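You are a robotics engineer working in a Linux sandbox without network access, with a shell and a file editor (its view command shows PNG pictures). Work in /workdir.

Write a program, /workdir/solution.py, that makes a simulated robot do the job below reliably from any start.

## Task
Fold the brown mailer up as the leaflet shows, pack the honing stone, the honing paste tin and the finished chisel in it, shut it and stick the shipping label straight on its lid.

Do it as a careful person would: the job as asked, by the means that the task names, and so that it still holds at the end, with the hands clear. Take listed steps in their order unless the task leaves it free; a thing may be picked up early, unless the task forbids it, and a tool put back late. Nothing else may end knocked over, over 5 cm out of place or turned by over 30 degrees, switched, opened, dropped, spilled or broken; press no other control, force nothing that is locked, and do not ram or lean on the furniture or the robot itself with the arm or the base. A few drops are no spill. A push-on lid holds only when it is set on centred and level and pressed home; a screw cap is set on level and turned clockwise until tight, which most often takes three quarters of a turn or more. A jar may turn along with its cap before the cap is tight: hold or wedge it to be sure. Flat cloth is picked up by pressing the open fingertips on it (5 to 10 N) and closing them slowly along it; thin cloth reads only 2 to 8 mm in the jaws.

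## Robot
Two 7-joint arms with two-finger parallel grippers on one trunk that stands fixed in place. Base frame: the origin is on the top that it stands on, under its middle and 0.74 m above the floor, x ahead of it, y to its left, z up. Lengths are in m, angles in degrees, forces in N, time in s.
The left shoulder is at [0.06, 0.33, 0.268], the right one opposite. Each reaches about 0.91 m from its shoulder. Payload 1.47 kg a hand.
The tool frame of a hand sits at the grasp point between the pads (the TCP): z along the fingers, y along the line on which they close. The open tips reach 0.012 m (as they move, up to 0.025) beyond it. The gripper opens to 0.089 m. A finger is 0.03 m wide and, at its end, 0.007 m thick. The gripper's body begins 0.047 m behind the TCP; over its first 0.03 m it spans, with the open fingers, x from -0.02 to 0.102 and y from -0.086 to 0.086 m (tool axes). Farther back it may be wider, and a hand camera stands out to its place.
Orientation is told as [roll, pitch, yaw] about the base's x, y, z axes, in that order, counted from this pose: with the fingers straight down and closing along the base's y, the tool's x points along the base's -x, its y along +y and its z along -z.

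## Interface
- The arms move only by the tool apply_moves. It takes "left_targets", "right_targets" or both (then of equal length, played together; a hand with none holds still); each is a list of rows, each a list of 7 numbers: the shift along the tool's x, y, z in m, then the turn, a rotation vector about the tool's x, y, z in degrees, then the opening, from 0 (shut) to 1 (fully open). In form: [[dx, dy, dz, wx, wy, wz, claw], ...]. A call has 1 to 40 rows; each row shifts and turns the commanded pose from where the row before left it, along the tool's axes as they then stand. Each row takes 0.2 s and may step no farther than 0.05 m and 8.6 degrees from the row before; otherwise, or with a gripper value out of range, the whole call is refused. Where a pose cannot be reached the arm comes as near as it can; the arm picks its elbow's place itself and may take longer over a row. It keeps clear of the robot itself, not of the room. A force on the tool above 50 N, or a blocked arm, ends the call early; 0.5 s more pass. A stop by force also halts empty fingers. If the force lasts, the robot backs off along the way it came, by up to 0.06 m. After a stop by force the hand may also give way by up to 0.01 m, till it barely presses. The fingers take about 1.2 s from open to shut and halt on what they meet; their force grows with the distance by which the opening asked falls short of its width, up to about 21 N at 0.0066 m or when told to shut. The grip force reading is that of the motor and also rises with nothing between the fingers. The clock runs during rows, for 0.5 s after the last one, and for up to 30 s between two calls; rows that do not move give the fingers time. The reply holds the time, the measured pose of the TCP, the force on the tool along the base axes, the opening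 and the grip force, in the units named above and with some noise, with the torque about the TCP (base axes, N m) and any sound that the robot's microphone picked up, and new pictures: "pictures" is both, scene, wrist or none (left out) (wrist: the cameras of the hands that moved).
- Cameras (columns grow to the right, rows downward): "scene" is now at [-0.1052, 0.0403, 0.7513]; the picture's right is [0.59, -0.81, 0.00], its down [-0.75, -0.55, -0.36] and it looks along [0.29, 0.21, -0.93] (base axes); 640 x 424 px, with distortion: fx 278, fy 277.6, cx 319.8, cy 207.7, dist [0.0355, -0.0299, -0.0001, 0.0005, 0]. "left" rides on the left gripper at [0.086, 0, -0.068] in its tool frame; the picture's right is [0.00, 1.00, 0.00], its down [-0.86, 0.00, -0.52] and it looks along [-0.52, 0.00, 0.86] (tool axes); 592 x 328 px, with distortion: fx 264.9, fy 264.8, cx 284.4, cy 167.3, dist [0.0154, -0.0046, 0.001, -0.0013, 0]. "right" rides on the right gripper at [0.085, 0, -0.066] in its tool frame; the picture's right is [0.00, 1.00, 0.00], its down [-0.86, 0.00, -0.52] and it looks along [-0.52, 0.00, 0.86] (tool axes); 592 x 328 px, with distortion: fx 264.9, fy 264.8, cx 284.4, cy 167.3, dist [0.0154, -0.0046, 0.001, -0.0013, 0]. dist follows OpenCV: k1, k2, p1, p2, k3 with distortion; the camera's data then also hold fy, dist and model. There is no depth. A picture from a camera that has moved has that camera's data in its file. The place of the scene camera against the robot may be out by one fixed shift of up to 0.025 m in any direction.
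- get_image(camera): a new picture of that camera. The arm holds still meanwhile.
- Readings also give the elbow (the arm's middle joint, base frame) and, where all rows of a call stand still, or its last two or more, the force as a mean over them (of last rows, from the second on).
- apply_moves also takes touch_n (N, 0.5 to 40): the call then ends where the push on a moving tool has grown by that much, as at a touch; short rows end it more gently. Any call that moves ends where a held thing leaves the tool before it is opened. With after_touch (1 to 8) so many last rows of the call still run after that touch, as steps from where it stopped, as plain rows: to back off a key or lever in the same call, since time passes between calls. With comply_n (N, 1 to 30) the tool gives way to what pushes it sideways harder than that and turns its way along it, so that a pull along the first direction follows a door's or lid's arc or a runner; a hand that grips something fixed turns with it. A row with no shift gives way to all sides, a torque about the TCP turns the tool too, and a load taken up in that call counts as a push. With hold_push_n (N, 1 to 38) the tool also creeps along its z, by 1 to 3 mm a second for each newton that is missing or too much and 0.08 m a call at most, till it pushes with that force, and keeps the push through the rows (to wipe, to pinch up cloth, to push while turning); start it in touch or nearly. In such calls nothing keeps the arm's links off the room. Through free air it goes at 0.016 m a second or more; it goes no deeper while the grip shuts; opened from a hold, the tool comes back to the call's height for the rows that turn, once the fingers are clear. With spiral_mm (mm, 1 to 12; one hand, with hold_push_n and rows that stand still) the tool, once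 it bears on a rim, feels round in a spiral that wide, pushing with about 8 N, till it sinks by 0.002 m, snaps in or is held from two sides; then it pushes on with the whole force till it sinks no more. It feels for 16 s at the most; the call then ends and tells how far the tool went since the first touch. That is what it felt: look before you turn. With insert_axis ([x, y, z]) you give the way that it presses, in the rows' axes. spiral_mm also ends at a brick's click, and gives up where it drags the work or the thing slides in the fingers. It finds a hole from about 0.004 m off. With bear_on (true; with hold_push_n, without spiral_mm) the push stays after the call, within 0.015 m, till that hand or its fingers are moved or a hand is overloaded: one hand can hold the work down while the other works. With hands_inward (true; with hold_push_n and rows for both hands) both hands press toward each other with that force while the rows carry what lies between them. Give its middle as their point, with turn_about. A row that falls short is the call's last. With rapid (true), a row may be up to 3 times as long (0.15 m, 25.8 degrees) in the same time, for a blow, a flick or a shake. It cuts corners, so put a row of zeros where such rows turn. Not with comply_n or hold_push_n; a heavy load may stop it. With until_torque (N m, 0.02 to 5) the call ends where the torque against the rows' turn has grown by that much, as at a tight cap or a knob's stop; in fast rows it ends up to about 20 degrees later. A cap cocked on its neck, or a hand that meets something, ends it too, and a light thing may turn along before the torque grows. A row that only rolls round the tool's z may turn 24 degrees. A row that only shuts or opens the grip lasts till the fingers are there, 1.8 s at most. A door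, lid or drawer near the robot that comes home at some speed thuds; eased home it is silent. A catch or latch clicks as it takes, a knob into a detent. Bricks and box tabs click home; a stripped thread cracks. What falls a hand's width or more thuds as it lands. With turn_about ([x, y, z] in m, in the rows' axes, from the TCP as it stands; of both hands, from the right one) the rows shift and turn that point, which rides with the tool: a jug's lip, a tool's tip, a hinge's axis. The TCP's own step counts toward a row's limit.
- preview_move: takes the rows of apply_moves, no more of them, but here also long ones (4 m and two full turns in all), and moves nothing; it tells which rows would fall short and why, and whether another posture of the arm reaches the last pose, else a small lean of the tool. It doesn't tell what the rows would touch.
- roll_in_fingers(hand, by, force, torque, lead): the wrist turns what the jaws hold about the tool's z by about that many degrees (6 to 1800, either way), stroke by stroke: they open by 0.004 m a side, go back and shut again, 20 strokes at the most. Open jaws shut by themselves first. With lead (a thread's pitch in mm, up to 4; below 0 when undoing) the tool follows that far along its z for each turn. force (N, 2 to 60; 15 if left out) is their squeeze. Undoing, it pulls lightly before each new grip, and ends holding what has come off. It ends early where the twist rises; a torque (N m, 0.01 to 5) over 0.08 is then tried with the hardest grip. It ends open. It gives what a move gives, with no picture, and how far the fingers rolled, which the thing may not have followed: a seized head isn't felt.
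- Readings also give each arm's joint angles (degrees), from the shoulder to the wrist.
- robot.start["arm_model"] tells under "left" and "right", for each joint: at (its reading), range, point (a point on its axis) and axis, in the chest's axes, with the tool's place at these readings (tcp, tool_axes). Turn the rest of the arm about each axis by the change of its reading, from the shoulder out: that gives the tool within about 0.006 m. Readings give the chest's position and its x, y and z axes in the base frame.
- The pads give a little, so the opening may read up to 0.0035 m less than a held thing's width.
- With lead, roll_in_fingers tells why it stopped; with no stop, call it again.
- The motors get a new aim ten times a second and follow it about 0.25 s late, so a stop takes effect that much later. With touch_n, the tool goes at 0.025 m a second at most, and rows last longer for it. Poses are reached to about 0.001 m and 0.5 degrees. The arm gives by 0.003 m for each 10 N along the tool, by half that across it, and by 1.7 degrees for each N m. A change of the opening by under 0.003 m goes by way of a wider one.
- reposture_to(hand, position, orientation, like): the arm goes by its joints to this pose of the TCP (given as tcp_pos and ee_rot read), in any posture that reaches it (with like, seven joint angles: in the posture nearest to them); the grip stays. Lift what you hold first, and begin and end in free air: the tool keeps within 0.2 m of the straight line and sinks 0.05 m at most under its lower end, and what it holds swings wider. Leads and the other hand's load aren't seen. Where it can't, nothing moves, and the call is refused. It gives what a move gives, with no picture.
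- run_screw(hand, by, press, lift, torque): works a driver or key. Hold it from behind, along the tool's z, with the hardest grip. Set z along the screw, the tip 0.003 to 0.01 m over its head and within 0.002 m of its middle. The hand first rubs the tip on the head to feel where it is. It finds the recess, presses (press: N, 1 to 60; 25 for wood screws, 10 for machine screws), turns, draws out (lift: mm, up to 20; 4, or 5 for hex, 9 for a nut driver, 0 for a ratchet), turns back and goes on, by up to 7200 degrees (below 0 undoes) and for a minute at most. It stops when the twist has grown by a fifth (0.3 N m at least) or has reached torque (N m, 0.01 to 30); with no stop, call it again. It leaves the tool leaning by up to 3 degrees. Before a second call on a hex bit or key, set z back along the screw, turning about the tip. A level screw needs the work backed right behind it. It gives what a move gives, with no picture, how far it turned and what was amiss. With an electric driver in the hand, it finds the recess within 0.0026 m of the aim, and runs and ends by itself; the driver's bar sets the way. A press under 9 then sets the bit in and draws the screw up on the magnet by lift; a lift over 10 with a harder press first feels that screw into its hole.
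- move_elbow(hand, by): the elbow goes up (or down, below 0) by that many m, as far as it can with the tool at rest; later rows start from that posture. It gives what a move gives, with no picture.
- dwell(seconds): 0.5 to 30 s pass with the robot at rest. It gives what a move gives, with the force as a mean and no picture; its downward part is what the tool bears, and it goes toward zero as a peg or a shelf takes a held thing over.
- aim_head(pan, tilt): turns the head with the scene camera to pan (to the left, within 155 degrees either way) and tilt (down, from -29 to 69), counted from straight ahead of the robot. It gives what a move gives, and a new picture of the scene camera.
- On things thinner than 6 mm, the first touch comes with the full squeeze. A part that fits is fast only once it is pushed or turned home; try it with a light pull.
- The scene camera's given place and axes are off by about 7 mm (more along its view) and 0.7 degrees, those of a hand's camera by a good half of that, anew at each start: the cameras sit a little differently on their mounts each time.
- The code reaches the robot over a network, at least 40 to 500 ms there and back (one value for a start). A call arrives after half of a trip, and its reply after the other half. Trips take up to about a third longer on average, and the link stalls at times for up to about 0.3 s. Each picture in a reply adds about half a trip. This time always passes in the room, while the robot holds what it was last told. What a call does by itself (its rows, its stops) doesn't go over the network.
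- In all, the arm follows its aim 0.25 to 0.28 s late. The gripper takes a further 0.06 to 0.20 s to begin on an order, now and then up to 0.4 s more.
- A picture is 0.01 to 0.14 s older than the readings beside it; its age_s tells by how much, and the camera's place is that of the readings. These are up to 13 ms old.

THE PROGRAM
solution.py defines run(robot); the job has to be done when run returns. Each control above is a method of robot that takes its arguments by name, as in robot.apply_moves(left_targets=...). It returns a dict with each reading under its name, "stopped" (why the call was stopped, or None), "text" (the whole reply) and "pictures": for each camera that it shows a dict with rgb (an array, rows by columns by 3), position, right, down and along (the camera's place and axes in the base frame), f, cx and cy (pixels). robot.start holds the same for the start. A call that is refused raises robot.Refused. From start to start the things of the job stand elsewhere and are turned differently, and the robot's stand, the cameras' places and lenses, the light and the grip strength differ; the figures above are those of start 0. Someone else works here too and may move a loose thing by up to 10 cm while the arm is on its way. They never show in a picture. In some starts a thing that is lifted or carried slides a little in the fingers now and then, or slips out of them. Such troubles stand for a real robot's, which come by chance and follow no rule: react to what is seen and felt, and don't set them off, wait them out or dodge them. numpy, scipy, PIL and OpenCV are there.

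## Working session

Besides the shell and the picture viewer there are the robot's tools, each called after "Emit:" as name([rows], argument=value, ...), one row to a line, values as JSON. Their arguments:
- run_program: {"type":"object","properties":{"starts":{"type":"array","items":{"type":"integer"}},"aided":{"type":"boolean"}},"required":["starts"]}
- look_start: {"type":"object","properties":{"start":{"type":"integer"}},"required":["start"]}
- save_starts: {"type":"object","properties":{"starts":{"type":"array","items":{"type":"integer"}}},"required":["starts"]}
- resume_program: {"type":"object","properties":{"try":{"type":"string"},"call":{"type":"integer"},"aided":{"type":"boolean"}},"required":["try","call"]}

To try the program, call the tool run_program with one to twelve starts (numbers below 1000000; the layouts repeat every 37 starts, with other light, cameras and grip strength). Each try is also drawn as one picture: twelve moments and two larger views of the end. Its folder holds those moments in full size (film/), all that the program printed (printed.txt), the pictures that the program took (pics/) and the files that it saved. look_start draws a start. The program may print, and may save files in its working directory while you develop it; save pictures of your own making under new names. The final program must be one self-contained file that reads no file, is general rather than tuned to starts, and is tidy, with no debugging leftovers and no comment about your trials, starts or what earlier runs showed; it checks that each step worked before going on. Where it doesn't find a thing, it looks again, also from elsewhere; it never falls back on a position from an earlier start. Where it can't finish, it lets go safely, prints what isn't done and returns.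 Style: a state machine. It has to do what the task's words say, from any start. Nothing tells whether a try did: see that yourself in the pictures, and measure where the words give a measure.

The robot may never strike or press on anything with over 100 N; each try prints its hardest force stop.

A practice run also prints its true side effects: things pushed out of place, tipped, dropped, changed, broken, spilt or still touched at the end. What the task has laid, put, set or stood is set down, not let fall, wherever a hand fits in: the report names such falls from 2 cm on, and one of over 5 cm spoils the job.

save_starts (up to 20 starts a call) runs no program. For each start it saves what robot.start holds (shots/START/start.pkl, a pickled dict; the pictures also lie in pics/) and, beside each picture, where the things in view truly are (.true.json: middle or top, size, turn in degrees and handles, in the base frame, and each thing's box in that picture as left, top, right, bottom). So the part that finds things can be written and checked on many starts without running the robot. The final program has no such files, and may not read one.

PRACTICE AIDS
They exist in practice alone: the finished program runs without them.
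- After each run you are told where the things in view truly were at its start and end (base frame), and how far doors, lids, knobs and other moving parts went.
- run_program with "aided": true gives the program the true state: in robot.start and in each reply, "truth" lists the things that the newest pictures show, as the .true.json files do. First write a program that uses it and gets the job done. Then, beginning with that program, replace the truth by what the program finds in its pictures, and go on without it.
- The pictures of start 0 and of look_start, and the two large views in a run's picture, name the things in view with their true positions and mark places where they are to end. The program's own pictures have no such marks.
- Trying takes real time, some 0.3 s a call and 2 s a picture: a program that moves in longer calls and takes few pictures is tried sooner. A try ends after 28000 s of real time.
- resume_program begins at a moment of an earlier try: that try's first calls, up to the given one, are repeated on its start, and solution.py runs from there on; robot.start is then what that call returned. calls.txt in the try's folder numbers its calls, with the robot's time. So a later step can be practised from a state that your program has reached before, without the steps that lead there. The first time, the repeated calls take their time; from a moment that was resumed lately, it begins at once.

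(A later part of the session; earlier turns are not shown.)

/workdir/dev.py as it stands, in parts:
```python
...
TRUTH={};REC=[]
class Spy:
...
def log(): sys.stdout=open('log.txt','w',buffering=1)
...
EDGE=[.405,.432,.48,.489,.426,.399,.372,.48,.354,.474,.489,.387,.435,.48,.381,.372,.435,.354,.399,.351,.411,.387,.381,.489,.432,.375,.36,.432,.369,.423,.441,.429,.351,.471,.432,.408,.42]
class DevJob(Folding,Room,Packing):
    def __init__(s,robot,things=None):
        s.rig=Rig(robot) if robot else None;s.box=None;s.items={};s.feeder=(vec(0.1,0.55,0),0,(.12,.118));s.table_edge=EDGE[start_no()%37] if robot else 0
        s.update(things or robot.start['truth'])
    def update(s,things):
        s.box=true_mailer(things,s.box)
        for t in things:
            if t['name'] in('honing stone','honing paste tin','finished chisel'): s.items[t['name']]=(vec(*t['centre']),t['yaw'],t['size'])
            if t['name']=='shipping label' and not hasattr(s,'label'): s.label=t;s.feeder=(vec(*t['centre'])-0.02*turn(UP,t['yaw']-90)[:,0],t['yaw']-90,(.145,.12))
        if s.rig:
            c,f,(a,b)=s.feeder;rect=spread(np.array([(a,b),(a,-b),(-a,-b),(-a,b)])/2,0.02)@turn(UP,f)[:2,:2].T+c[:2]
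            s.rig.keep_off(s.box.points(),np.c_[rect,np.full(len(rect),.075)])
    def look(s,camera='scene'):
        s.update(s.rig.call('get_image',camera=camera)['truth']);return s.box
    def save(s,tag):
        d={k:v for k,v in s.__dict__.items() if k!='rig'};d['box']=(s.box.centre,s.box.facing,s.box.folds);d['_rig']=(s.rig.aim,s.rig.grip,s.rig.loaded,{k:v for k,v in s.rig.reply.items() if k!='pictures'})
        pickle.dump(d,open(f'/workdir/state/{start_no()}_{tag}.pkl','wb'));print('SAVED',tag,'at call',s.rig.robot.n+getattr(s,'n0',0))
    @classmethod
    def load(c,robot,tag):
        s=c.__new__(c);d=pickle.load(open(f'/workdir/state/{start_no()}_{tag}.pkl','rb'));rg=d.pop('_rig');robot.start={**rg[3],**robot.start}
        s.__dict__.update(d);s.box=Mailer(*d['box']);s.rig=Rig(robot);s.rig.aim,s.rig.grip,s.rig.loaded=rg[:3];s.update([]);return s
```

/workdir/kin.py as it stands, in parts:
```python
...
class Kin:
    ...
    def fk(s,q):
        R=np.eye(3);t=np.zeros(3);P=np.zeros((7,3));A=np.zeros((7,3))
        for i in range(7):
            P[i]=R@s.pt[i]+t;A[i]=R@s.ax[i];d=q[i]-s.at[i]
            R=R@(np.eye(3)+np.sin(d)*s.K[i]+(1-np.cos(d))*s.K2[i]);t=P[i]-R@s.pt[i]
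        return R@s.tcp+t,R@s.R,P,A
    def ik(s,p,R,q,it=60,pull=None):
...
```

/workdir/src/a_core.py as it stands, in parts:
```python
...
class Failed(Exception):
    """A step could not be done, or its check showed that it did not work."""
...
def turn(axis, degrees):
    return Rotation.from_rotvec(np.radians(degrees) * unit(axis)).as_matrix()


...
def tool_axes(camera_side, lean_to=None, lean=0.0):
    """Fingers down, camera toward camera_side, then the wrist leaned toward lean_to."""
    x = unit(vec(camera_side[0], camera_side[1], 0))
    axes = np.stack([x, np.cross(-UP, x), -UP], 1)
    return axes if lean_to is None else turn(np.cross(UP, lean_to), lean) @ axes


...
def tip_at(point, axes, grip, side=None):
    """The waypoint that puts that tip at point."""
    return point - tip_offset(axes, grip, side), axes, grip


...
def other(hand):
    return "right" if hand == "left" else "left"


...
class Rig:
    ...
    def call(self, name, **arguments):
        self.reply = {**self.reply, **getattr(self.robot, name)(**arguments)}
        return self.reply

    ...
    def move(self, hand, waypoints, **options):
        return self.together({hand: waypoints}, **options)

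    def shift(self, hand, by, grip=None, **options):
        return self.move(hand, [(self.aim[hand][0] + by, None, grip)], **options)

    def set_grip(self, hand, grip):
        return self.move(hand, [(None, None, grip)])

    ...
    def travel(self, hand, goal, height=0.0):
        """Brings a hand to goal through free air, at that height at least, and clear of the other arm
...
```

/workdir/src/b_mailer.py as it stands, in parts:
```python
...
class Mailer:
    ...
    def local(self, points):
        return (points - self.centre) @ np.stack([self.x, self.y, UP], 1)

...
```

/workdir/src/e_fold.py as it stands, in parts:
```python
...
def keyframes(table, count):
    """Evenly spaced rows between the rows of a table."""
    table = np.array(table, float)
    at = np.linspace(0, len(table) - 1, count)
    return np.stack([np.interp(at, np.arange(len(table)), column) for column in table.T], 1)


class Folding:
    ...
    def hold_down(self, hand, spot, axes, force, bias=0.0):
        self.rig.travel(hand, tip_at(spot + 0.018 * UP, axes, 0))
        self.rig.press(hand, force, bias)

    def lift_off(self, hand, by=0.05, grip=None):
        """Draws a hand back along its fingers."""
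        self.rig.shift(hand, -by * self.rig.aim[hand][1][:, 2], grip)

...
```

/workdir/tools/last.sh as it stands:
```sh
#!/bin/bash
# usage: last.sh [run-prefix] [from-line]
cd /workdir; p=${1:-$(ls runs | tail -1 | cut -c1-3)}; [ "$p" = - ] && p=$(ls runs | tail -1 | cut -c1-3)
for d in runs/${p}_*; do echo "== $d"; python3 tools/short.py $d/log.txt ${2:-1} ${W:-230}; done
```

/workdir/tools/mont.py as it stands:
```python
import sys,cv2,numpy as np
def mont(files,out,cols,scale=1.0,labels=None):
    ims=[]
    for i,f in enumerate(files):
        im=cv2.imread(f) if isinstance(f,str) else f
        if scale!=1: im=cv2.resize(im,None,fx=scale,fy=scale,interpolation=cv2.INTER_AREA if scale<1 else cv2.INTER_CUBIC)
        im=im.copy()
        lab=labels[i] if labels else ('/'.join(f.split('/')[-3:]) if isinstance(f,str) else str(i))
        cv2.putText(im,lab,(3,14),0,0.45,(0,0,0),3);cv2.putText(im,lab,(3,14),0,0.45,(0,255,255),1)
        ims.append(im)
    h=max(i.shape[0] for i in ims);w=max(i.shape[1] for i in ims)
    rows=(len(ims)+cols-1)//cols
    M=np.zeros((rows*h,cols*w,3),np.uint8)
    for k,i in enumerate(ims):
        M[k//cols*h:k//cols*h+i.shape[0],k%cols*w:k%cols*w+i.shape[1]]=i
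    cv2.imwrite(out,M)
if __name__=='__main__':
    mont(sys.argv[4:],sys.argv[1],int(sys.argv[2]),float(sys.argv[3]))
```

```bash
cd /workdir
cat > src/h_label.py <<'E'


# ---------------------------------------------------------------- the label

LABEL, LABEL_HEIGHT = 0.1, 0.075
BEND = LABEL / 6                    # from the label's middle to where its gripped end bends
BITE = 0.0183                       # from there to the fingertips
CORNER = 0.042                      # from its middle line to the fingers' middle
LABEL_SPOT = (-0.003, 0.025)        # where its middle belongs on the lid
LID_TOP = 0.0645


class Labelling:
    """Takes the label off its feeder and sticks it on the lid."""

    def take_label(self, hand, corner):
        rig, (centre, facing) = self.rig, self.label_pose
        ahead = vec(cos(facing), sin(facing), 0)
        aside = corner * np.cross(UP, ahead)
        bend = centre + BEND * ahead + CORNER * aside

        def on_end(pitch, roll=0.0, grip=0.0, out=0.0):
            place, axes, _ = tip_at(bend + arc(ahead, pitch, BITE + out) + 0.0008 * UP, tool_axes(aside, ahead, 90 - pitch), grip)
            pivot, rotation = centre + BEND * aside, turn(corner * ahead, roll)
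            return pivot + rotation @ (place - pivot), rotation @ axes, grip
        place, axes, grip = on_end(5, grip=0.2, out=0.035)
        rig.travel(hand, (place + 0.025 * UP + 0.01 * ahead, axes, grip), 0.2)
        rig.move(hand, [(place - 0.003 * UP,), on_end(5, grip=0.2)], step=0.015)
        rig.set_grip(hand, 0)
        for pitch, roll in ((12, 4), (18, 10), (22, 18)):
            rig.move(hand, [on_end(pitch, roll)] + STILL, swing=3)
            self.look(hand)
        place, axes, _ = on_end(25)
        if rig.move(hand, [(place + 0.025 * UP, axes)], step=0.004, touch_n=8):
            raise Failed("the label would not peel")
        rig.move(hand, [(place + 0.11 * UP, on_end(45)[1])], step=0.02)
        self.look(hand)

    def laying(self, box, corner, chord, pitch, reach, grip=0.0):
        """The waypoint of the hand that has the label's corner, seen from the label's far edge on the lid."""
        edge = box.at(LABEL_SPOT[0] - LABEL / 2, LABEL_SPOT[1] + corner * CORNER, LID_TOP + 0.001)
        return tip_at(edge + arc(box.x, chord, reach), tool_axes(corner * box.y, box.x, 90 - pitch), grip)

    def lay_label(self, hand, corner):
        rig, box = self.rig, self.box
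        way = [self.laying(box, corner, *row) for row in
               keyframes([(76, 70, 0.085), (55, 58, 0.085), (32, 48, 0.0842), (8.3, 40, 0.0816)], 16)]
        rig.travel(hand, (way[0][0] + 0.025 * UP, *way[0][1:]))
        self.look()
        rig.move(hand, way[:1] + STILL * 2, step=0.005)
        self.look()
        for k in (1, 6, 11):
            rig.move(hand, way[k:k + 5], step=0.008)
            self.look()
        helper = other(hand)
        axes = tool_axes(-corner * box.y, -corner * box.y - 0.6 * box.x, 15)
        self.hold_down(helper, box.at(LABEL_SPOT[0] - 0.017, LABEL_SPOT[1] - 0.005 * corner, LID_TOP), axes, 12)
        self.look()
        rig.set_grip(hand, 0.08)
        self.look(hand)
        for _ in range(4):
            rig.shift(hand, 0.008 * box.x + 0.002 * UP, step=0.002)
            self.look(hand)
        rig.shift(hand, 0.04 * box.x + 0.06 * UP)
        self.lift_off(helper)
        self.look(hand)
        self.look(helper)
E
sed -i 's/class DevJob(Folding,Room,Packing)/class DevJob(Folding,Room,Packing,Labelling)/' dev.py
cat > solution.py <<'E'
import sys; sys.path.insert(0,'/workdir')
from dev import *
def run(robot):
    log();j=DevJob.load(Spy(robot),'prelabel');j.n0=297;t0=time.time();rig=j.rig
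    look=j.look
    def L(c='scene'): b=look(c);t=TRUTH['shipping label'];print('   label',t['centre'],t['yaw'],t['tilt'],t['foot_top_z'],'feeder',TRUTH.get('label feeder',{}).get('centre'));return b
    j.look=L
    try:
        j.label_pose=(vec(*j.label['centre']),j.label['yaw']-90)
        j.take_label('left',1);j.save('labelheld')
        j.lay_label('left',1);j.save('labellaid')
    except Failed as e: print('FAILED',e)
E
```

```text
(no output)
```

Emit:
resume_program(try="057_start33", call=297, aided=true)

```text
start 33: the program crashed; ended at 491 s after 12 calls; force stops 0; side effects: pk label is still touched; picture: runs/062_start33/film.png
truly, at the start (base frame, m): brown mailer middle [0.321, 0.116, 0.002], turned 90.0 degrees; honing stone middle [0.418, -0.334, 0.009], turned -102.0 degrees; brown mailer inside top [0.317, 0.116, 0.003], turned 90.0 degrees; honing paste tin middle [0.411, -0.218, 0.009], turned -25.0 degrees; finished chisel middle [0.256, -0.209, 0.01], turned -154.0 degrees; shipping label middle [0.162, 0.565, 0.075], turned 71.0 degrees; brown mailer right front ear middle [0.412, 0.248, 0.002], turned to -0.0 degrees (shut 90.0, open 0.0); brown mailer right outer wall middle [0.321, 0.256, 0.002], turned to 0.0 degrees (shut 90.0, open 0.0); brown mailer right wall top middle [0.321, 0.29, 0.002], turned to 0.0 degrees (shut 90.0, open 0.0); brown mailer left inner wall middle [0.32, -0.094, 0.002], turned to 0.0 degrees (shut 90.0, open 0.0); brown mailer right inner wall middle [0.321, 0.325, 0.002], turned to 0.0 degrees (shut 90.0, open 0.0); brown mailer front wall middle [0.413, 0.115, 0.002], turned to 0.0 degrees (shut 90.0, open 0.0); brown mailer left wall top middle [0.32, -0.059, 0.002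], turned to 0.0 degrees (shut 90.0, open 0.0); brown mailer left front ear middle [0.412, -0.017, 0.002], turned to -0.0 degrees (shut 90.0, open 0.0); brown mailer right back ear middle [0.229, 0.248, 0.002], turned to 0.0 degrees (shut 90.0, open 0.0); brown mailer left outer wall middle [0.32, -0.024, 0.002], turned to 0.0 degrees (shut 90.0, open 0.0)
truly, at the end (base frame, m): shipping label middle [0.184, 0.56, 0.159], turned 76.0 degrees; label feeder middle [0.131, 0.576, 0.038], turned 71.0 degrees; maple dowel middle [0.237, -0.622, 0.033], turned 90.0 degrees; maple dowel middle [0.237, -0.664, 0.033], turned 90.0 degrees; maple dowel middle [0.237, -0.706, 0.033], turned 90.0 degrees; dowel rack middle [0.237, -0.685, 0.011], turned 90.0 degrees; maple dowel middle [0.237, -0.748, 0.033], turned 90.0 degrees; brown mailer right wall top middle [0.362, 0.204, 0.065], turned to 84.8 degrees (shut 90.0, open 0.0); brown mailer right outer wall middle [0.362, 0.208, 0.033], turned to 89.6 degrees (shut 90.0, open 0.0); brown mailer right inner wall middle [0.362, 0.2, 0.034], turned to 94.5 degrees (shut 90.0, open 0.0)
truly, parts that move: brown mailer right front ear turns from 90 (shut) to 0 (open) degrees: -0 at the start, -0 to -0 on the way, -0 at the end; brown mailer right outer wall turns from 90 (shut) to 0 (open) degrees: 0 at the start, 0 to 89.6 on the way, 89.6 at the end; brown mailer right wall top turns from 90 (shut) to 0 (open) degrees: 0 at the start, 0 to 84.8 on the way, 84.8 at the end; brown mailer left inner wall turns from 90 (shut) to 0 (open) degrees: 0 at the start, 0 to 95.2 on the way, 95.2 at the end; brown mailer right inner wall turns from 90 (shut) to 0 (open) degrees: 0 at the start, 0 to 94.5 on the way, 94.5 at the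 end; brown mailer front wall turns from 90 (shut) to 0 (open) degrees: 0 at the start, 0 to 88 on the way, 88 at the end; brown mailer left wall top turns from 90 (shut) to 0 (open) degrees: 0 at the start, 0 to 84.1 on the way, 84.1 at the end; brown mailer left front ear turns from 90 (shut) to 0 (open) degrees: -0 at the start, -0 to 89.5 on the way, 89.5 at the end
Traceback (most recent call last):
  File "solution.py", line 10, in run
    j.take_label('left',1);j.save('labelheld')
                           ~~~~~~^^^^^^^^^^^^^
  File "/workdir/dev.py", line 73, in save
    pickle.dump(d,open(f'/workdir/state/{start_no()}_{tag}.pkl','wb'));print('SAVED',tag,'at call',s.rig.robot.n+getattr(s,'n0',0))
    ~~~~~~~~~~~^^^^^^^^^^^^^^^^^^^^^^^^^^^^^^^^^^^^^^^^^^^^^^^^^^^^^^^
AttributeError: Can't get local object 'run.<locals>.L'
```

```bash
cd /workdir; tools/last.sh | grep -v "pic $" | cut -c1-130; d=$(ls -d runs/* | tail -1); python3 tools/mont.py v/a.png 3 0.8 $(ls $d/pics/*.png | tail -9)
```

```text
== runs/062_start33
#1 480s travel<take_label:27 l[274.7 569.6 107.5] w17.7 {+wall top=85 +outer=90 +inner=94 +lid wing=89} box(362 99 2 0 0) 
#2 481s take_label:28 l[230.4 585.4 79.6] 
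#3 483s set_grip<take_label:29 l[230.1 585.5 79.2] w0.6 
#4 484s take_label:31 l[229.3 585.2 87.3] F0.4,-3.0,0.5 
 label [0.162,0.565,0.08] 71.0 3 [0.074,0.087] feeder [0.131,0.576,0.038]
#6 486s take_label:31 l[227.9 584 93.6] 
 label [0.161,0.565,0.084] 71.0 3 [0.074,0.093] feeder [0.131,0.576,0.038]
#8 487s take_label:31 l[225.9 580.8 98.8] F0.8,-1.9,0.0 
 label [0.161,0.565,0.087] 71.0 2 [0.074,0.099] feeder [0.131,0.576,0.038]
#10 489s take_label:34 l[225.9 587.3 119.6] 
#11 491s take_label:36 l[226.6 587.1 204.4] 
 label [0.184,0.56,0.159] 76.0 58 [0.114,0.204] feeder [0.131,0.576,0.038]
```

View /workdir/v/a.png

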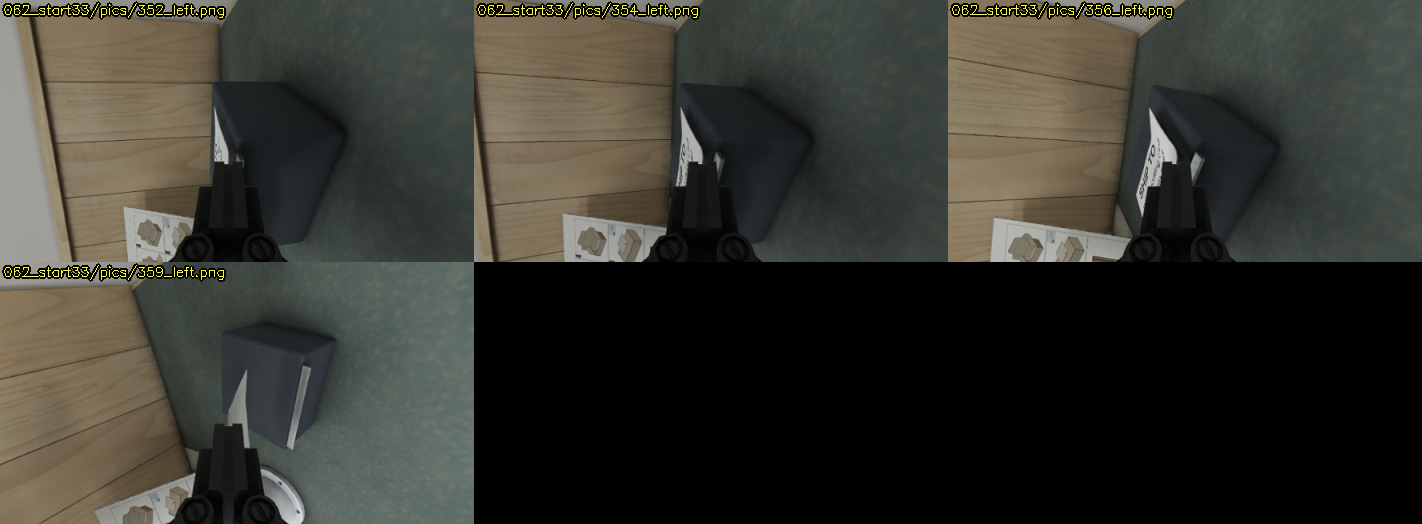

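```bash
cd /workdir; python3 - <<'E'
p='dev.py';s=open(p).read()
s=s.replace("""        s.update(s.rig.call('get_image',camera=camera)['truth']);return s.box""","""        s.update(s.rig.call('get_image',camera=camera)['truth'])
        if hasattr(s,'label_pose'): t=TRUTH['shipping label'];print('   label',(s.box.local(vec(*t['centre']))*1e3).round(0),t['yaw'],t['tilt'],t['foot_top_z'])
        return s.box""")
open(p,'w').write(s)
E
cat > solution.py <<'E'
import sys; sys.path.insert(0,'/workdir')
from dev import *
def run(robot):
    log();j=DevJob.load(Spy(robot),'prelabel');j.n0=297;t0=time.time();rig=j.rig
    try:
        j.label_pose=(vec(*j.label['centre']),j.label['yaw']-90)
        j.take_label('left',1);j.save('labelheld')
        j.lay_label('left',1);j.save('labellaid')
    except Failed as e: print('FAILED',e)
E
```

```text
(no output)
```

Emit:
resume_program(try="057_start33", call=297, aided=true)

```text
start 33: the program ran to its end; ended at 523 s after 41 calls; force stops 0; side effects: none; picture: runs/063_start33/film.png
truly, at the start (base frame, m): brown mailer middle [0.321, 0.116, 0.002], turned 90.0 degrees; honing stone middle [0.418, -0.334, 0.009], turned -102.0 degrees; brown mailer inside top [0.317, 0.116, 0.003], turned 90.0 degrees; honing paste tin middle [0.411, -0.218, 0.009], turned -25.0 degrees; finished chisel middle [0.256, -0.209, 0.01], turned -154.0 degrees; shipping label middle [0.162, 0.565, 0.075], turned 71.0 degrees; brown mailer right front ear middle [0.412, 0.248, 0.002], turned to -0.0 degrees (shut 90.0, open 0.0); brown mailer right outer wall middle [0.321, 0.256, 0.002], turned to 0.0 degrees (shut 90.0, open 0.0); brown mailer right wall top middle [0.321, 0.29, 0.002], turned to 0.0 degrees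 (shut 90.0, open 0.0); brown mailer left inner wall middle [0.32, -0.094, 0.002], turned to 0.0 degrees (shut 90.0, open 0.0); brown mailer right inner wall middle [0.321, 0.325, 0.002], turned to 0.0 degrees (shut 90.0, open 0.0); brown mailer front wall middle [0.413, 0.115, 0.002], turned to 0.0 degrees (shut 90.0, open 0.0); brown mailer left wall top middle [0.32, -0.059, 0.002], turned to 0.0 degrees (shut 90.0, open 0.0); brown mailer left front ear middle [0.412, -0.017, 0.002], turned to -0.0 degrees (shut 90.0, open 0.0); brown mailer right back ear middle [0.229, 0.248, 0.002], turned to 0.0 degrees (shut 90.0, open 0.0); brown mailer left outer wall middle [0.32, -0.024, 0.002], turned to 0.0 degrees (shut 90.0, open 0.0)
truly, at the end (base frame, m): brown mailer middle [0.362, 0.099, 0.002], turned 90.0 degrees; shipping label middle [0.36, 0.126, 0.064], turned 90.0 degrees; brown mailer lid middle [0.358, 0.099, 0.062], turned to 94.8 degrees (shut 90.0, open 0.0); brown mailer back wall middle [0.299, 0.1, 0.033], turned to 87.4 degrees (shut 90.0, open 0.0); brown mailer right wall top middle [0.363, 0.205, 0.065], turned to 84.8 degrees (shut 90.0, open 0.0); brown mailer left wall top middle [0.362, -0.006, 0.065], turned to 84.1 degrees (shut 90.0, open 0.0); brown mailer tuck flap middle [0.419, 0.099, 0.032], turned to 84.4 degrees (shut 90.0, open 0.0); brown mailer right lid wing middle [0.358, 0.197, 0.039], turned to 89.1 degrees (shut 90.0, open 0.0); brown mailer front wall middle [0.425, 0.099, 0.033], turned to 87.9 degrees (shut 90.0, open 0.0); brown mailer right inner wall middle [0.363, 0.201, 0.034], turned to 94.5 degrees (shut 90.0, open 0.0); brown mailer left inner wall middle [0.362, -0.002, 0.034], turned to 95.2 degrees (shut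 90.0, open 0.0); brown mailer right outer wall middle [0.363, 0.208, 0.033], turned to 89.6 degrees (shut 90.0, open 0.0); brown mailer left outer wall middle [0.362, -0.009, 0.033], turned to 89.6 degrees (shut 90.0, open 0.0); brown mailer right front ear middle [0.398, 0.204, 0.033], turned to 89.5 degrees (shut 90.0, open 0.0)
truly, parts that move: brown mailer right front ear turns from 90 (shut) to 0 (open) degrees: -0 at the start, -0 to 89.5 on the way, 89.5 at the end; brown mailer right outer wall turns from 90 (shut) to 0 (open) degrees: 0 at the start, 0 to 89.6 on the way, 89.6 at the end; brown mailer right wall top turns from 90 (shut) to 0 (open) degrees: 0 at the start, 0 to 84.8 on the way, 84.8 at the end; brown mailer left inner wall turns from 90 (shut) to 0 (open) degrees: 0 at the start, 0 to 95.2 on the way, 95.2 at the end; brown mailer right inner wall turns from 90 (shut) to 0 (open) degrees: 0 at the start, 0 to 94.5 on the way, 94.5 at the end; brown mailer front wall turns from 90 (shut) to 0 (open) degrees: 0 at the start, 0 to 88 on the way, 87.9 at the end; brown mailer left wall top turns from 90 (shut) to 0 (open) degrees: 0 at the start, 0 to 84.1 on the way, 84.1 at the end; brown mailer left front ear turns from 90 (shut) to 0 (open) degrees: -0 at the start, -0 to 89.5 on the way, 89.5 at the end
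```

```bash
cd /workdir; tools/last.sh - 16 | grep -v "pic $" | cut -c1-130; d=$(ls -d runs/* | tail -1); python3 tools/mont.py v/a.png 3 0.8 $(ls $d/pics/*.png | tail -9)
```

```text
== runs/063_start33
 label [-178. 460. 158.] 76.0 58 [0.114,0.203]
SAVED labelheld at call 309
#13 494s travel<lay_label:48 l[336.1 164.1 193.5] {lid=95 back=87 front=88 -wall top=84 -inner=95 -outer=90} 
 label [-42. 24. 138.] 93.0 75 [0.089,0.187]
#15 496s lay_label:50 l[338.3 166.8 168.3] 
 label [-43. 26. 114.] 88.0 71 [0.066,0.162]
#17 498s lay_label:53 l[371.4 166.9 153.2] 
 label [-21. 27. 106.] 92.0 53 [0.066,0.147]
#19 500s lay_label:53 l[396.7 167.2 126.1] 
 label [-7. 27. 93.] 91.0 28 [0.065,0.121]
#21 502s lay_label:53 l[407.2 167.4 90.7] 
 label [-3. 27. 75.] 90.0 1 [0.063,0.086]
#23 507s travel<hold_down:21 r[338 113.7 106] w0.1 
#24 509s press<hold_down:22 r[338.5 113.8 92.4] F-0.8,-0.6,1.7 row 5 (right hand): touch
#25 510s push<press:312 l[407.4 167.7 89.9] F1.5,0.8,-4.4 r[339.2 114.7 91.5] F-3.6,-4.1,14 
#26 512s push<press:316 r[339 114.5 91.7] F0.5,0.5,11 
 label [-3. 26. 74.] 90.0 2 [0.062,0.086]
#28 514s set_grip<lay_label:59 l[407.4 167.6 89.9] w6.4 r[339 114.5 91.6] F-0.5,-0.2,14 
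#29 0s look<lay_label:60 pic {+front ear=90 tuck flap=84}
 label [-3. 26. 72.] 90.0 2 [0.062,0.083]
#30 515s lay_label:62 l[415.1 166.9 93.1] 
 label [-3. 26. 71.] 90.0 2 [0.062,0.081]
#32 517s lay_label:62 l[422.8 167.5 94.5] 
 label [-3. 26. 70.] 90.0 2 [0.062,0.077]
#34 519s lay_label:62 l[431 167.8 96.8] 
 label [-3. 26. 64.] 90.0 2 [0.062,0.067]
#36 521s lay_label:62 l[439 167 98.6] 
 label [-3. 26. 64.] 90.0 2 [0.062,0.067]
#38 522s lay_label:64 l[477.9 167.1 158.8] 
#39 523s lift_off<lay_label:65 r[329.2 100.5 132.4] 
 label [-3. 27. 64.] 90.0 2 [0.062,0.067]
 label [-3. 27. 64.] 90.0 2 [0.062,0.067]
SAVED labellaid at call 338
```

View /workdir/v/a.png

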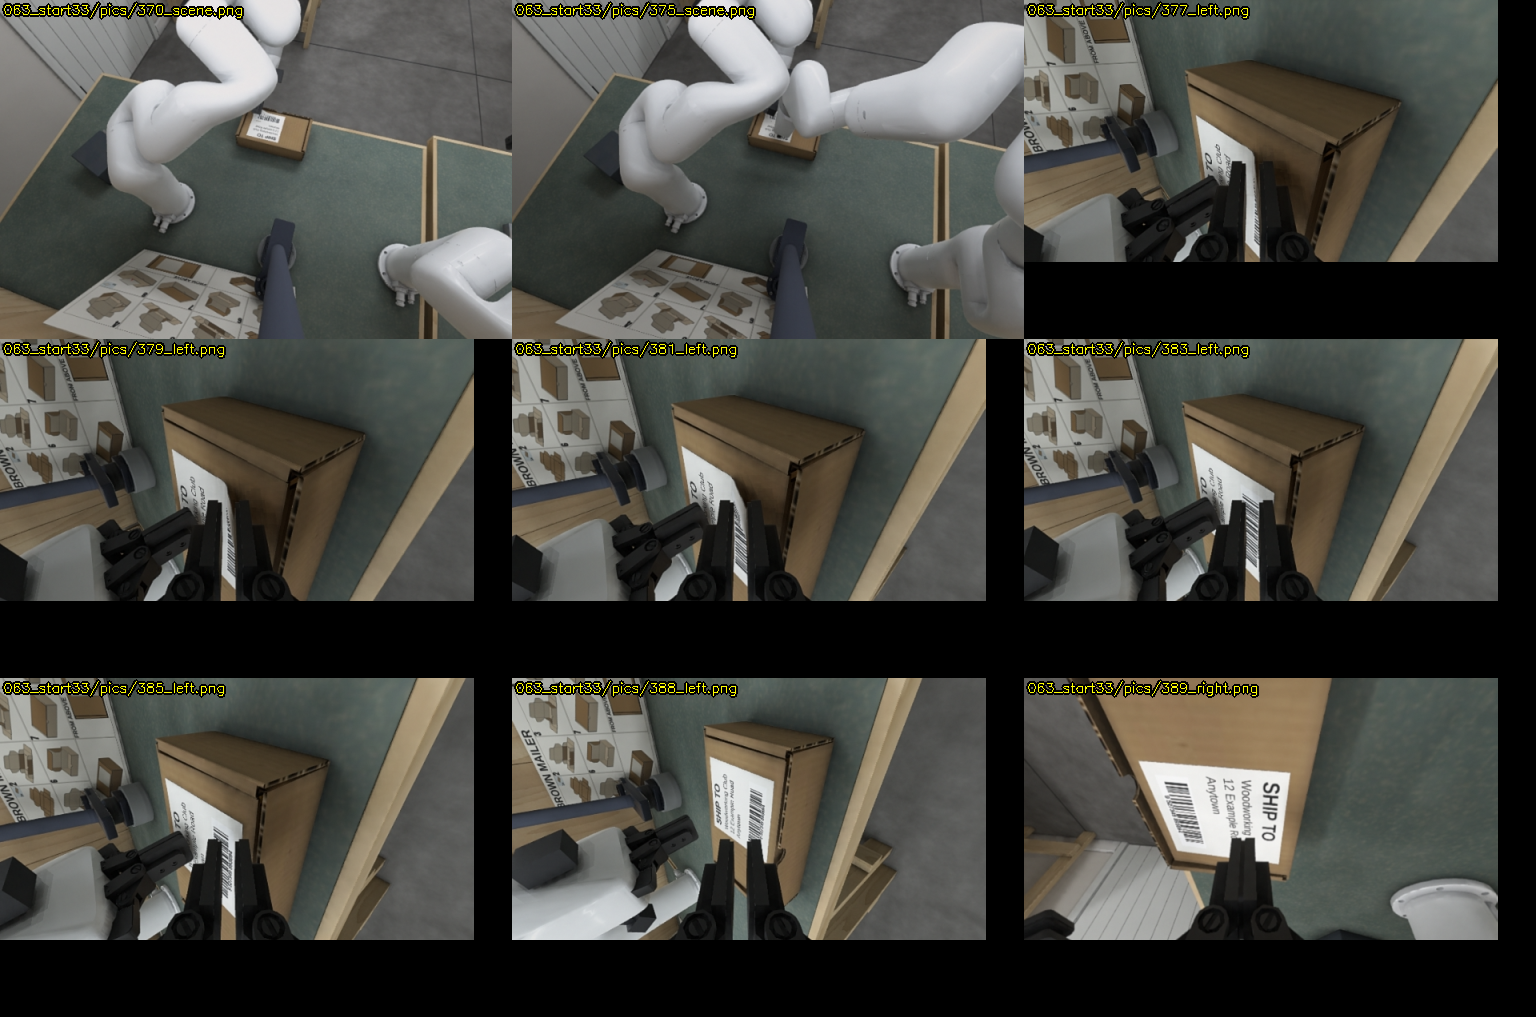

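```bash
cd /workdir
python3 - <<'E'
import pickle
st=pickle.load(open('shots/33/start.pkl','rb'))
print(st.keys());import numpy as np
np.set_printoptions(precision=4,suppress=True,linewidth=200)
from kin import Kin
for h in ('left','right'):
    k=Kin(st,h);print(h,np.degrees(k.lim).T)
    p,R,P,A=k.fk(np.zeros(7));print(p,R);print(np.c_[P,A])
print({a:(b if a!='rgb' else b.shape) for a,b in st['pictures']['left'].items()})
for s in (0,5,20):
    st=pickle.load(open(f'shots/{s}/start.pkl','rb'));k=Kin(st,'left');p,R,P,A=k.fk(np.zeros(7));print(s,st['chest position'],p,P[1],st['left_joint angles'],st['right_joint angles'],st['head pan, tilt'] if 'head pan, tilt' in st else '')
E
```

```text
dict_keys(['stopped', 'text', 'time_s', 'left_tcp_pos', 'left_ee_rot', 'left_wrist_force', 'left_ft_torque', 'left_gripper_width', 'left_grip_force', 'left_joint angles', 'left_elbow', 'right_tcp_pos', 'right_ee_rot', 'right_wrist_force', 'right_ft_torque', 'right_gripper_width', 'right_grip_force', 'right_joint angles', 'right_elbow', 'chest position', 'chest axes', 'head pan, tilt', 'pictures', 'arm_model'])
left [[-175. -116. -175.   -3. -175.  -95. -175.]
 [ 175.  118.  175.  181.  175.  178.  175.]]
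[-0.0411  0.33    1.1504] [[-1.     -0.0002 -0.    ]
 [ 0.0002 -1.     -0.0001]
 [-0.     -0.0001  1.    ]]
[[ 0.0599  0.33    0.2681  0.      0.     -1.    ]
 [ 0.0599  0.33    0.2681  0.0001  1.      0.    ]
 [ 0.0599  0.33    0.5611  0.     -0.     -1.    ]
 [ 0.1124  0.33    0.5611  0.      1.      0.0001]
 [ 0.0349  0.33    0.9036  0.      0.     -1.    ]
 [ 0.0349  0.33    0.9036  0.0001  1.      0.0001]
 [-0.0411  0.33    1.0006  0.      0.0001 -1.    ]]
right [[-175. -116. -175.   -3. -175.  -95. -175.]
 [ 175.  118.  175.  181.  175.  178.  175.]]
[-0.0411 -0.3301  1.1505] [[-1.     -0.0001 -0.    ]
 [ 0.0001 -1.     -0.0001]
 [-0.     -0.0001  1.    ]]
[[ 0.0599 -0.33    0.2681  0.      0.      1.    ]
 [ 0.0599 -0.33    0.2681  0.      1.      0.    ]
 [ 0.0599 -0.33    0.5612 -0.     -0.      1.    ]
 [ 0.1124 -0.33    0.5612  0.0001  1.      0.0001]
 [ 0.0348 -0.33    0.9037 -0.     -0.0001  1.    ]
 [ 0.0348 -0.33    0.9037  0.0001  1.      0.0001]
 [-0.0411 -0.33    1.0007 -0.     -0.0001  1.    ]]
{'position': array([0.3082, 0.2429, 0.3632]), 'right': array([-0.0003,  1.    ,  0.0003]), 'down': array([0.8561, 0.0001, 0.5168]), 'along': array([ 0.5168,  0.0004, -0.8561]), 'f': 264.9, 'cx': 284.4, 'cy': 167.3, 'fy': 264.8, 'dist': array([ 0.0154, -0.0046,  0.001 , -0.0013,  0.    ]), 'model': 'radial', 'age_s': 0.074, 'rgb': (328, 592, 3)}
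0 [-0.0001, -0.0001, 0.268] [-0.041   0.3299  1.1503] [0.0599 0.3299 0.268 ] [59.6, -34.5, -33.1, 122.7, -18.0, 87.3, -147.7] [7.2, 8.0, 25.3, 101.3, -3.6, 71.6, -146.7] [36.4, 68.8]
5 [-0.0002, 0.0, 0.2681] [-0.0413  0.3301  1.1504] [0.0598 0.33   0.2681] [27.6, 9.1, 13.2, 97.6, -2.1, 73.6, -138.8] [-88.6, -15.3, -0.2, 119.7, -0.1, 75.5, 91.2] [-29.9, 65.8]
20 [-0.0002, -0.0, 0.268] [-0.0411  0.33    1.1504] [0.0598 0.33   0.268 ] [29.6, 2.8, 6.1, 94.8, -0.3, 82.4, -144.3] [-88.3, -16.8, 24.2, 120.8, 7.1, 74.7, 113.1] [5.9, 63.3]
```

```bash
cd /workdir; cat > v/t.py <<'E'
import sys;sys.path.insert(0,'/workdir')
from dev import *
from kin import Kin
st=pickle.load(open('shots/33/start.pkl','rb'));K={h:Kin(st,h) for h in HANDS}
def pose(rep,h): return vec(*rep[h+'_tcp_pos']),Rotation.from_euler('xyz',rep[h+'_ee_rot'],degrees=True).as_matrix()@HOME_AXES
data=[]
for f in sorted(glob.glob('runs/*/rec.pkl')):
    try: R=pickle.load(open(f,'rb'))
    except Exception: continue
    last=None
    for name,k,rep in R:
        if 'left_joint angles' not in rep: continue
        if name=='apply_moves' and last and not rep['stopped'] and 'hold_push_n' not in k:
            for h in HANDS:
                if h+'_targets' in k:
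                    q0,q1=np.radians(last[h+'_joint angles']),np.radians(rep[h+'_joint angles'])
                    if np.abs(q1-q0).max()>0.15: data.append((f[5:8],h,q0,q1,k[h+'_targets']))
        last=rep
print(len(data));seen=set();D=[]
for d in data:
    key=(d[1],tuple(np.round(d[2],1)),tuple(np.round(d[3],1)))
    if key not in seen: seen.add(key);D.append(d)
pickle.dump(D,open('v/moves.pkl','wb'));print(len(D))
E_=[]
for r,h,q0,q1,rows in D:
    k=K[h];p,A=k.fk(q0)[:2];q=q0
    for row in rows:
        p=p+A@row[:3];A=A@Rotation.from_rotvec(np.radians(row[3:6])).as_matrix();q,ok=k.ik(p,A,q)
    e=np.degrees(q1-q);E_.append((np.abs(e).max(),r,h,len(rows),np.degrees(q0).round(),np.degrees(q1).round(),e.round()))
print(np.percentile([e[0] for e in E_],[10,25,50,75,90,95,99]))
for e in sorted(E_,key=lambda e:-e[0])[:60:3]: print(*e[1:])
E
python3 v/t.py
```

```text
432
382
[0.3247 0.441  0.7192 1.1716 2.4782 3.1643 8.3367]
042 right 12 [156. -37. -83. 104. -37.  83.  82.] [ 123. -117.  -31.  182.  -67.   98.  144.] [ -52. -186. -202.    1. -242.  141.  -31.]
059 right 7 [ -7.   8.  60. 133.  24.  16. 127.] [ 62.  15.  11. 137.  -6.  -7. 163.] [  1.  -0.   2.   0.  14.   0. -12.]
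046 right 2 [ 90. -41. -33. 154. -31.  51. 169.] [ 85. -30. -32. 157. -28.  36. 165.] [-7.  2.  7.  1.  6. -2. -5.]
050 right 11 [ 78.  20. -30. 114.  13.  49. 132.] [ 88.  -6. -16. 124.  -2.  62. 163.] [-6.  0.  6.  0.  1. -0. -1.]
045 left 10 [ 33. -27.   3. 134.   1.  73.  34.] [ 25.  23. -55. 140.  58.  74. -75.] [-6. -3.  6. -0. -3. -3.  1.]
048 right 16 [108.  32. -65. 116.  36.  55. 116.] [ 81.   2. -64. 139.   3.  50.  -2.] [-4. -0.  4. -0. -0.  0.  0.]
059 left 11 [ 33.  58. -52. 123.  -1.  95.  48.] [  94.   38. -129.  161.   11.   63.   32.] [-3.  2.  3. -0.  3.  1. -3.]
043 left 2 [ 19.  -3.   5. 155.   4.  27.  12.] [ 19. -15.   5. 152.   2.  43.  14.] [ 0.  1.  1.  0. -2. -1.  3.]
045 left 14 [ 21.  -4.  -5. 144.  34.  40.  80.] [ 29. -44.   4. 176.  -7.  36.  37.] [ 2. -1. -3.  0. -3.  0.  2.]
037 left 2 [ 16.  -5.  -4. 155.  38.  35. -30.] [ 15. -16.  -9. 153.  26.  47. -22.] [ 3. -1. -3.  0. -1. -0.  1.]
039 left 8 [ -5. -29. -19. 141.  -9.  67. -18.] [  8.   7. -37. 149.  44.  73. -73.] [-3. -0.  3. -0. -0. -1.  0.]
040 left 14 [ 21.  -4.  -5. 144.  34.  39.  80.] [ 28. -43.   5. 175.  -7.  37.  37.] [ 2. -0. -3. -0. -2.  1.  1.]
046 right 2 [ 144.  -23. -102.  139.  -29.   32.   64.] [127. -22. -84. 139. -25.  39.  62.] [ 2. -0. -3.  1. -1. -1.  1.]
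059 right 40 [-85. -15.  -3. 124.  -1.  71.  92.] [ -7.   8.  60. 133.  24.  16. 127.] [ 2. -0. -2. -0.  1.  0. -1.]
063 right 23 [ 43. -52. -53. 138. -39.  82.  10.] [ 97.  15. -39. 129.  22.  25. 132.] [-2. -0.  2.  0. -1. -1.  1.]
050 right 13 [121. -24. -71. 123. -11.  69.  80.] [ 79. -58. -74. 181. -12.   4. 105.] [-0. -0.  1.  0.  2.  0. -1.]
048 right 17 [ 80. -44. -58. 167. -48.  52.  40.] [ 97.  28. -52. 111.  27.  54. 122.] [-2. -1.  2. -0. -1. -0.  1.]
040 left 16 [ 26.  -5. -16. 143.  19.  43. -14.] [ 22.  -3.  -5. 144.  35.  39.  79.] [-2. -0.  2. -0.  0.  0. -0.]
042 left 7 [ 21. -24.   9. 176. -12.  15.  40.] [ 27.   6.  -8. 143.  10.  52.  12.] [-2.  0.  2.  0.  0. -1.  0.]
038 left 18 [ 29.  10.  16. 140.  -5.  31. -28.] [ 38.  -6.  28. 137.   4.  48. -15.] [-0.  1.  0.  1. -0. -2.  0.]
```

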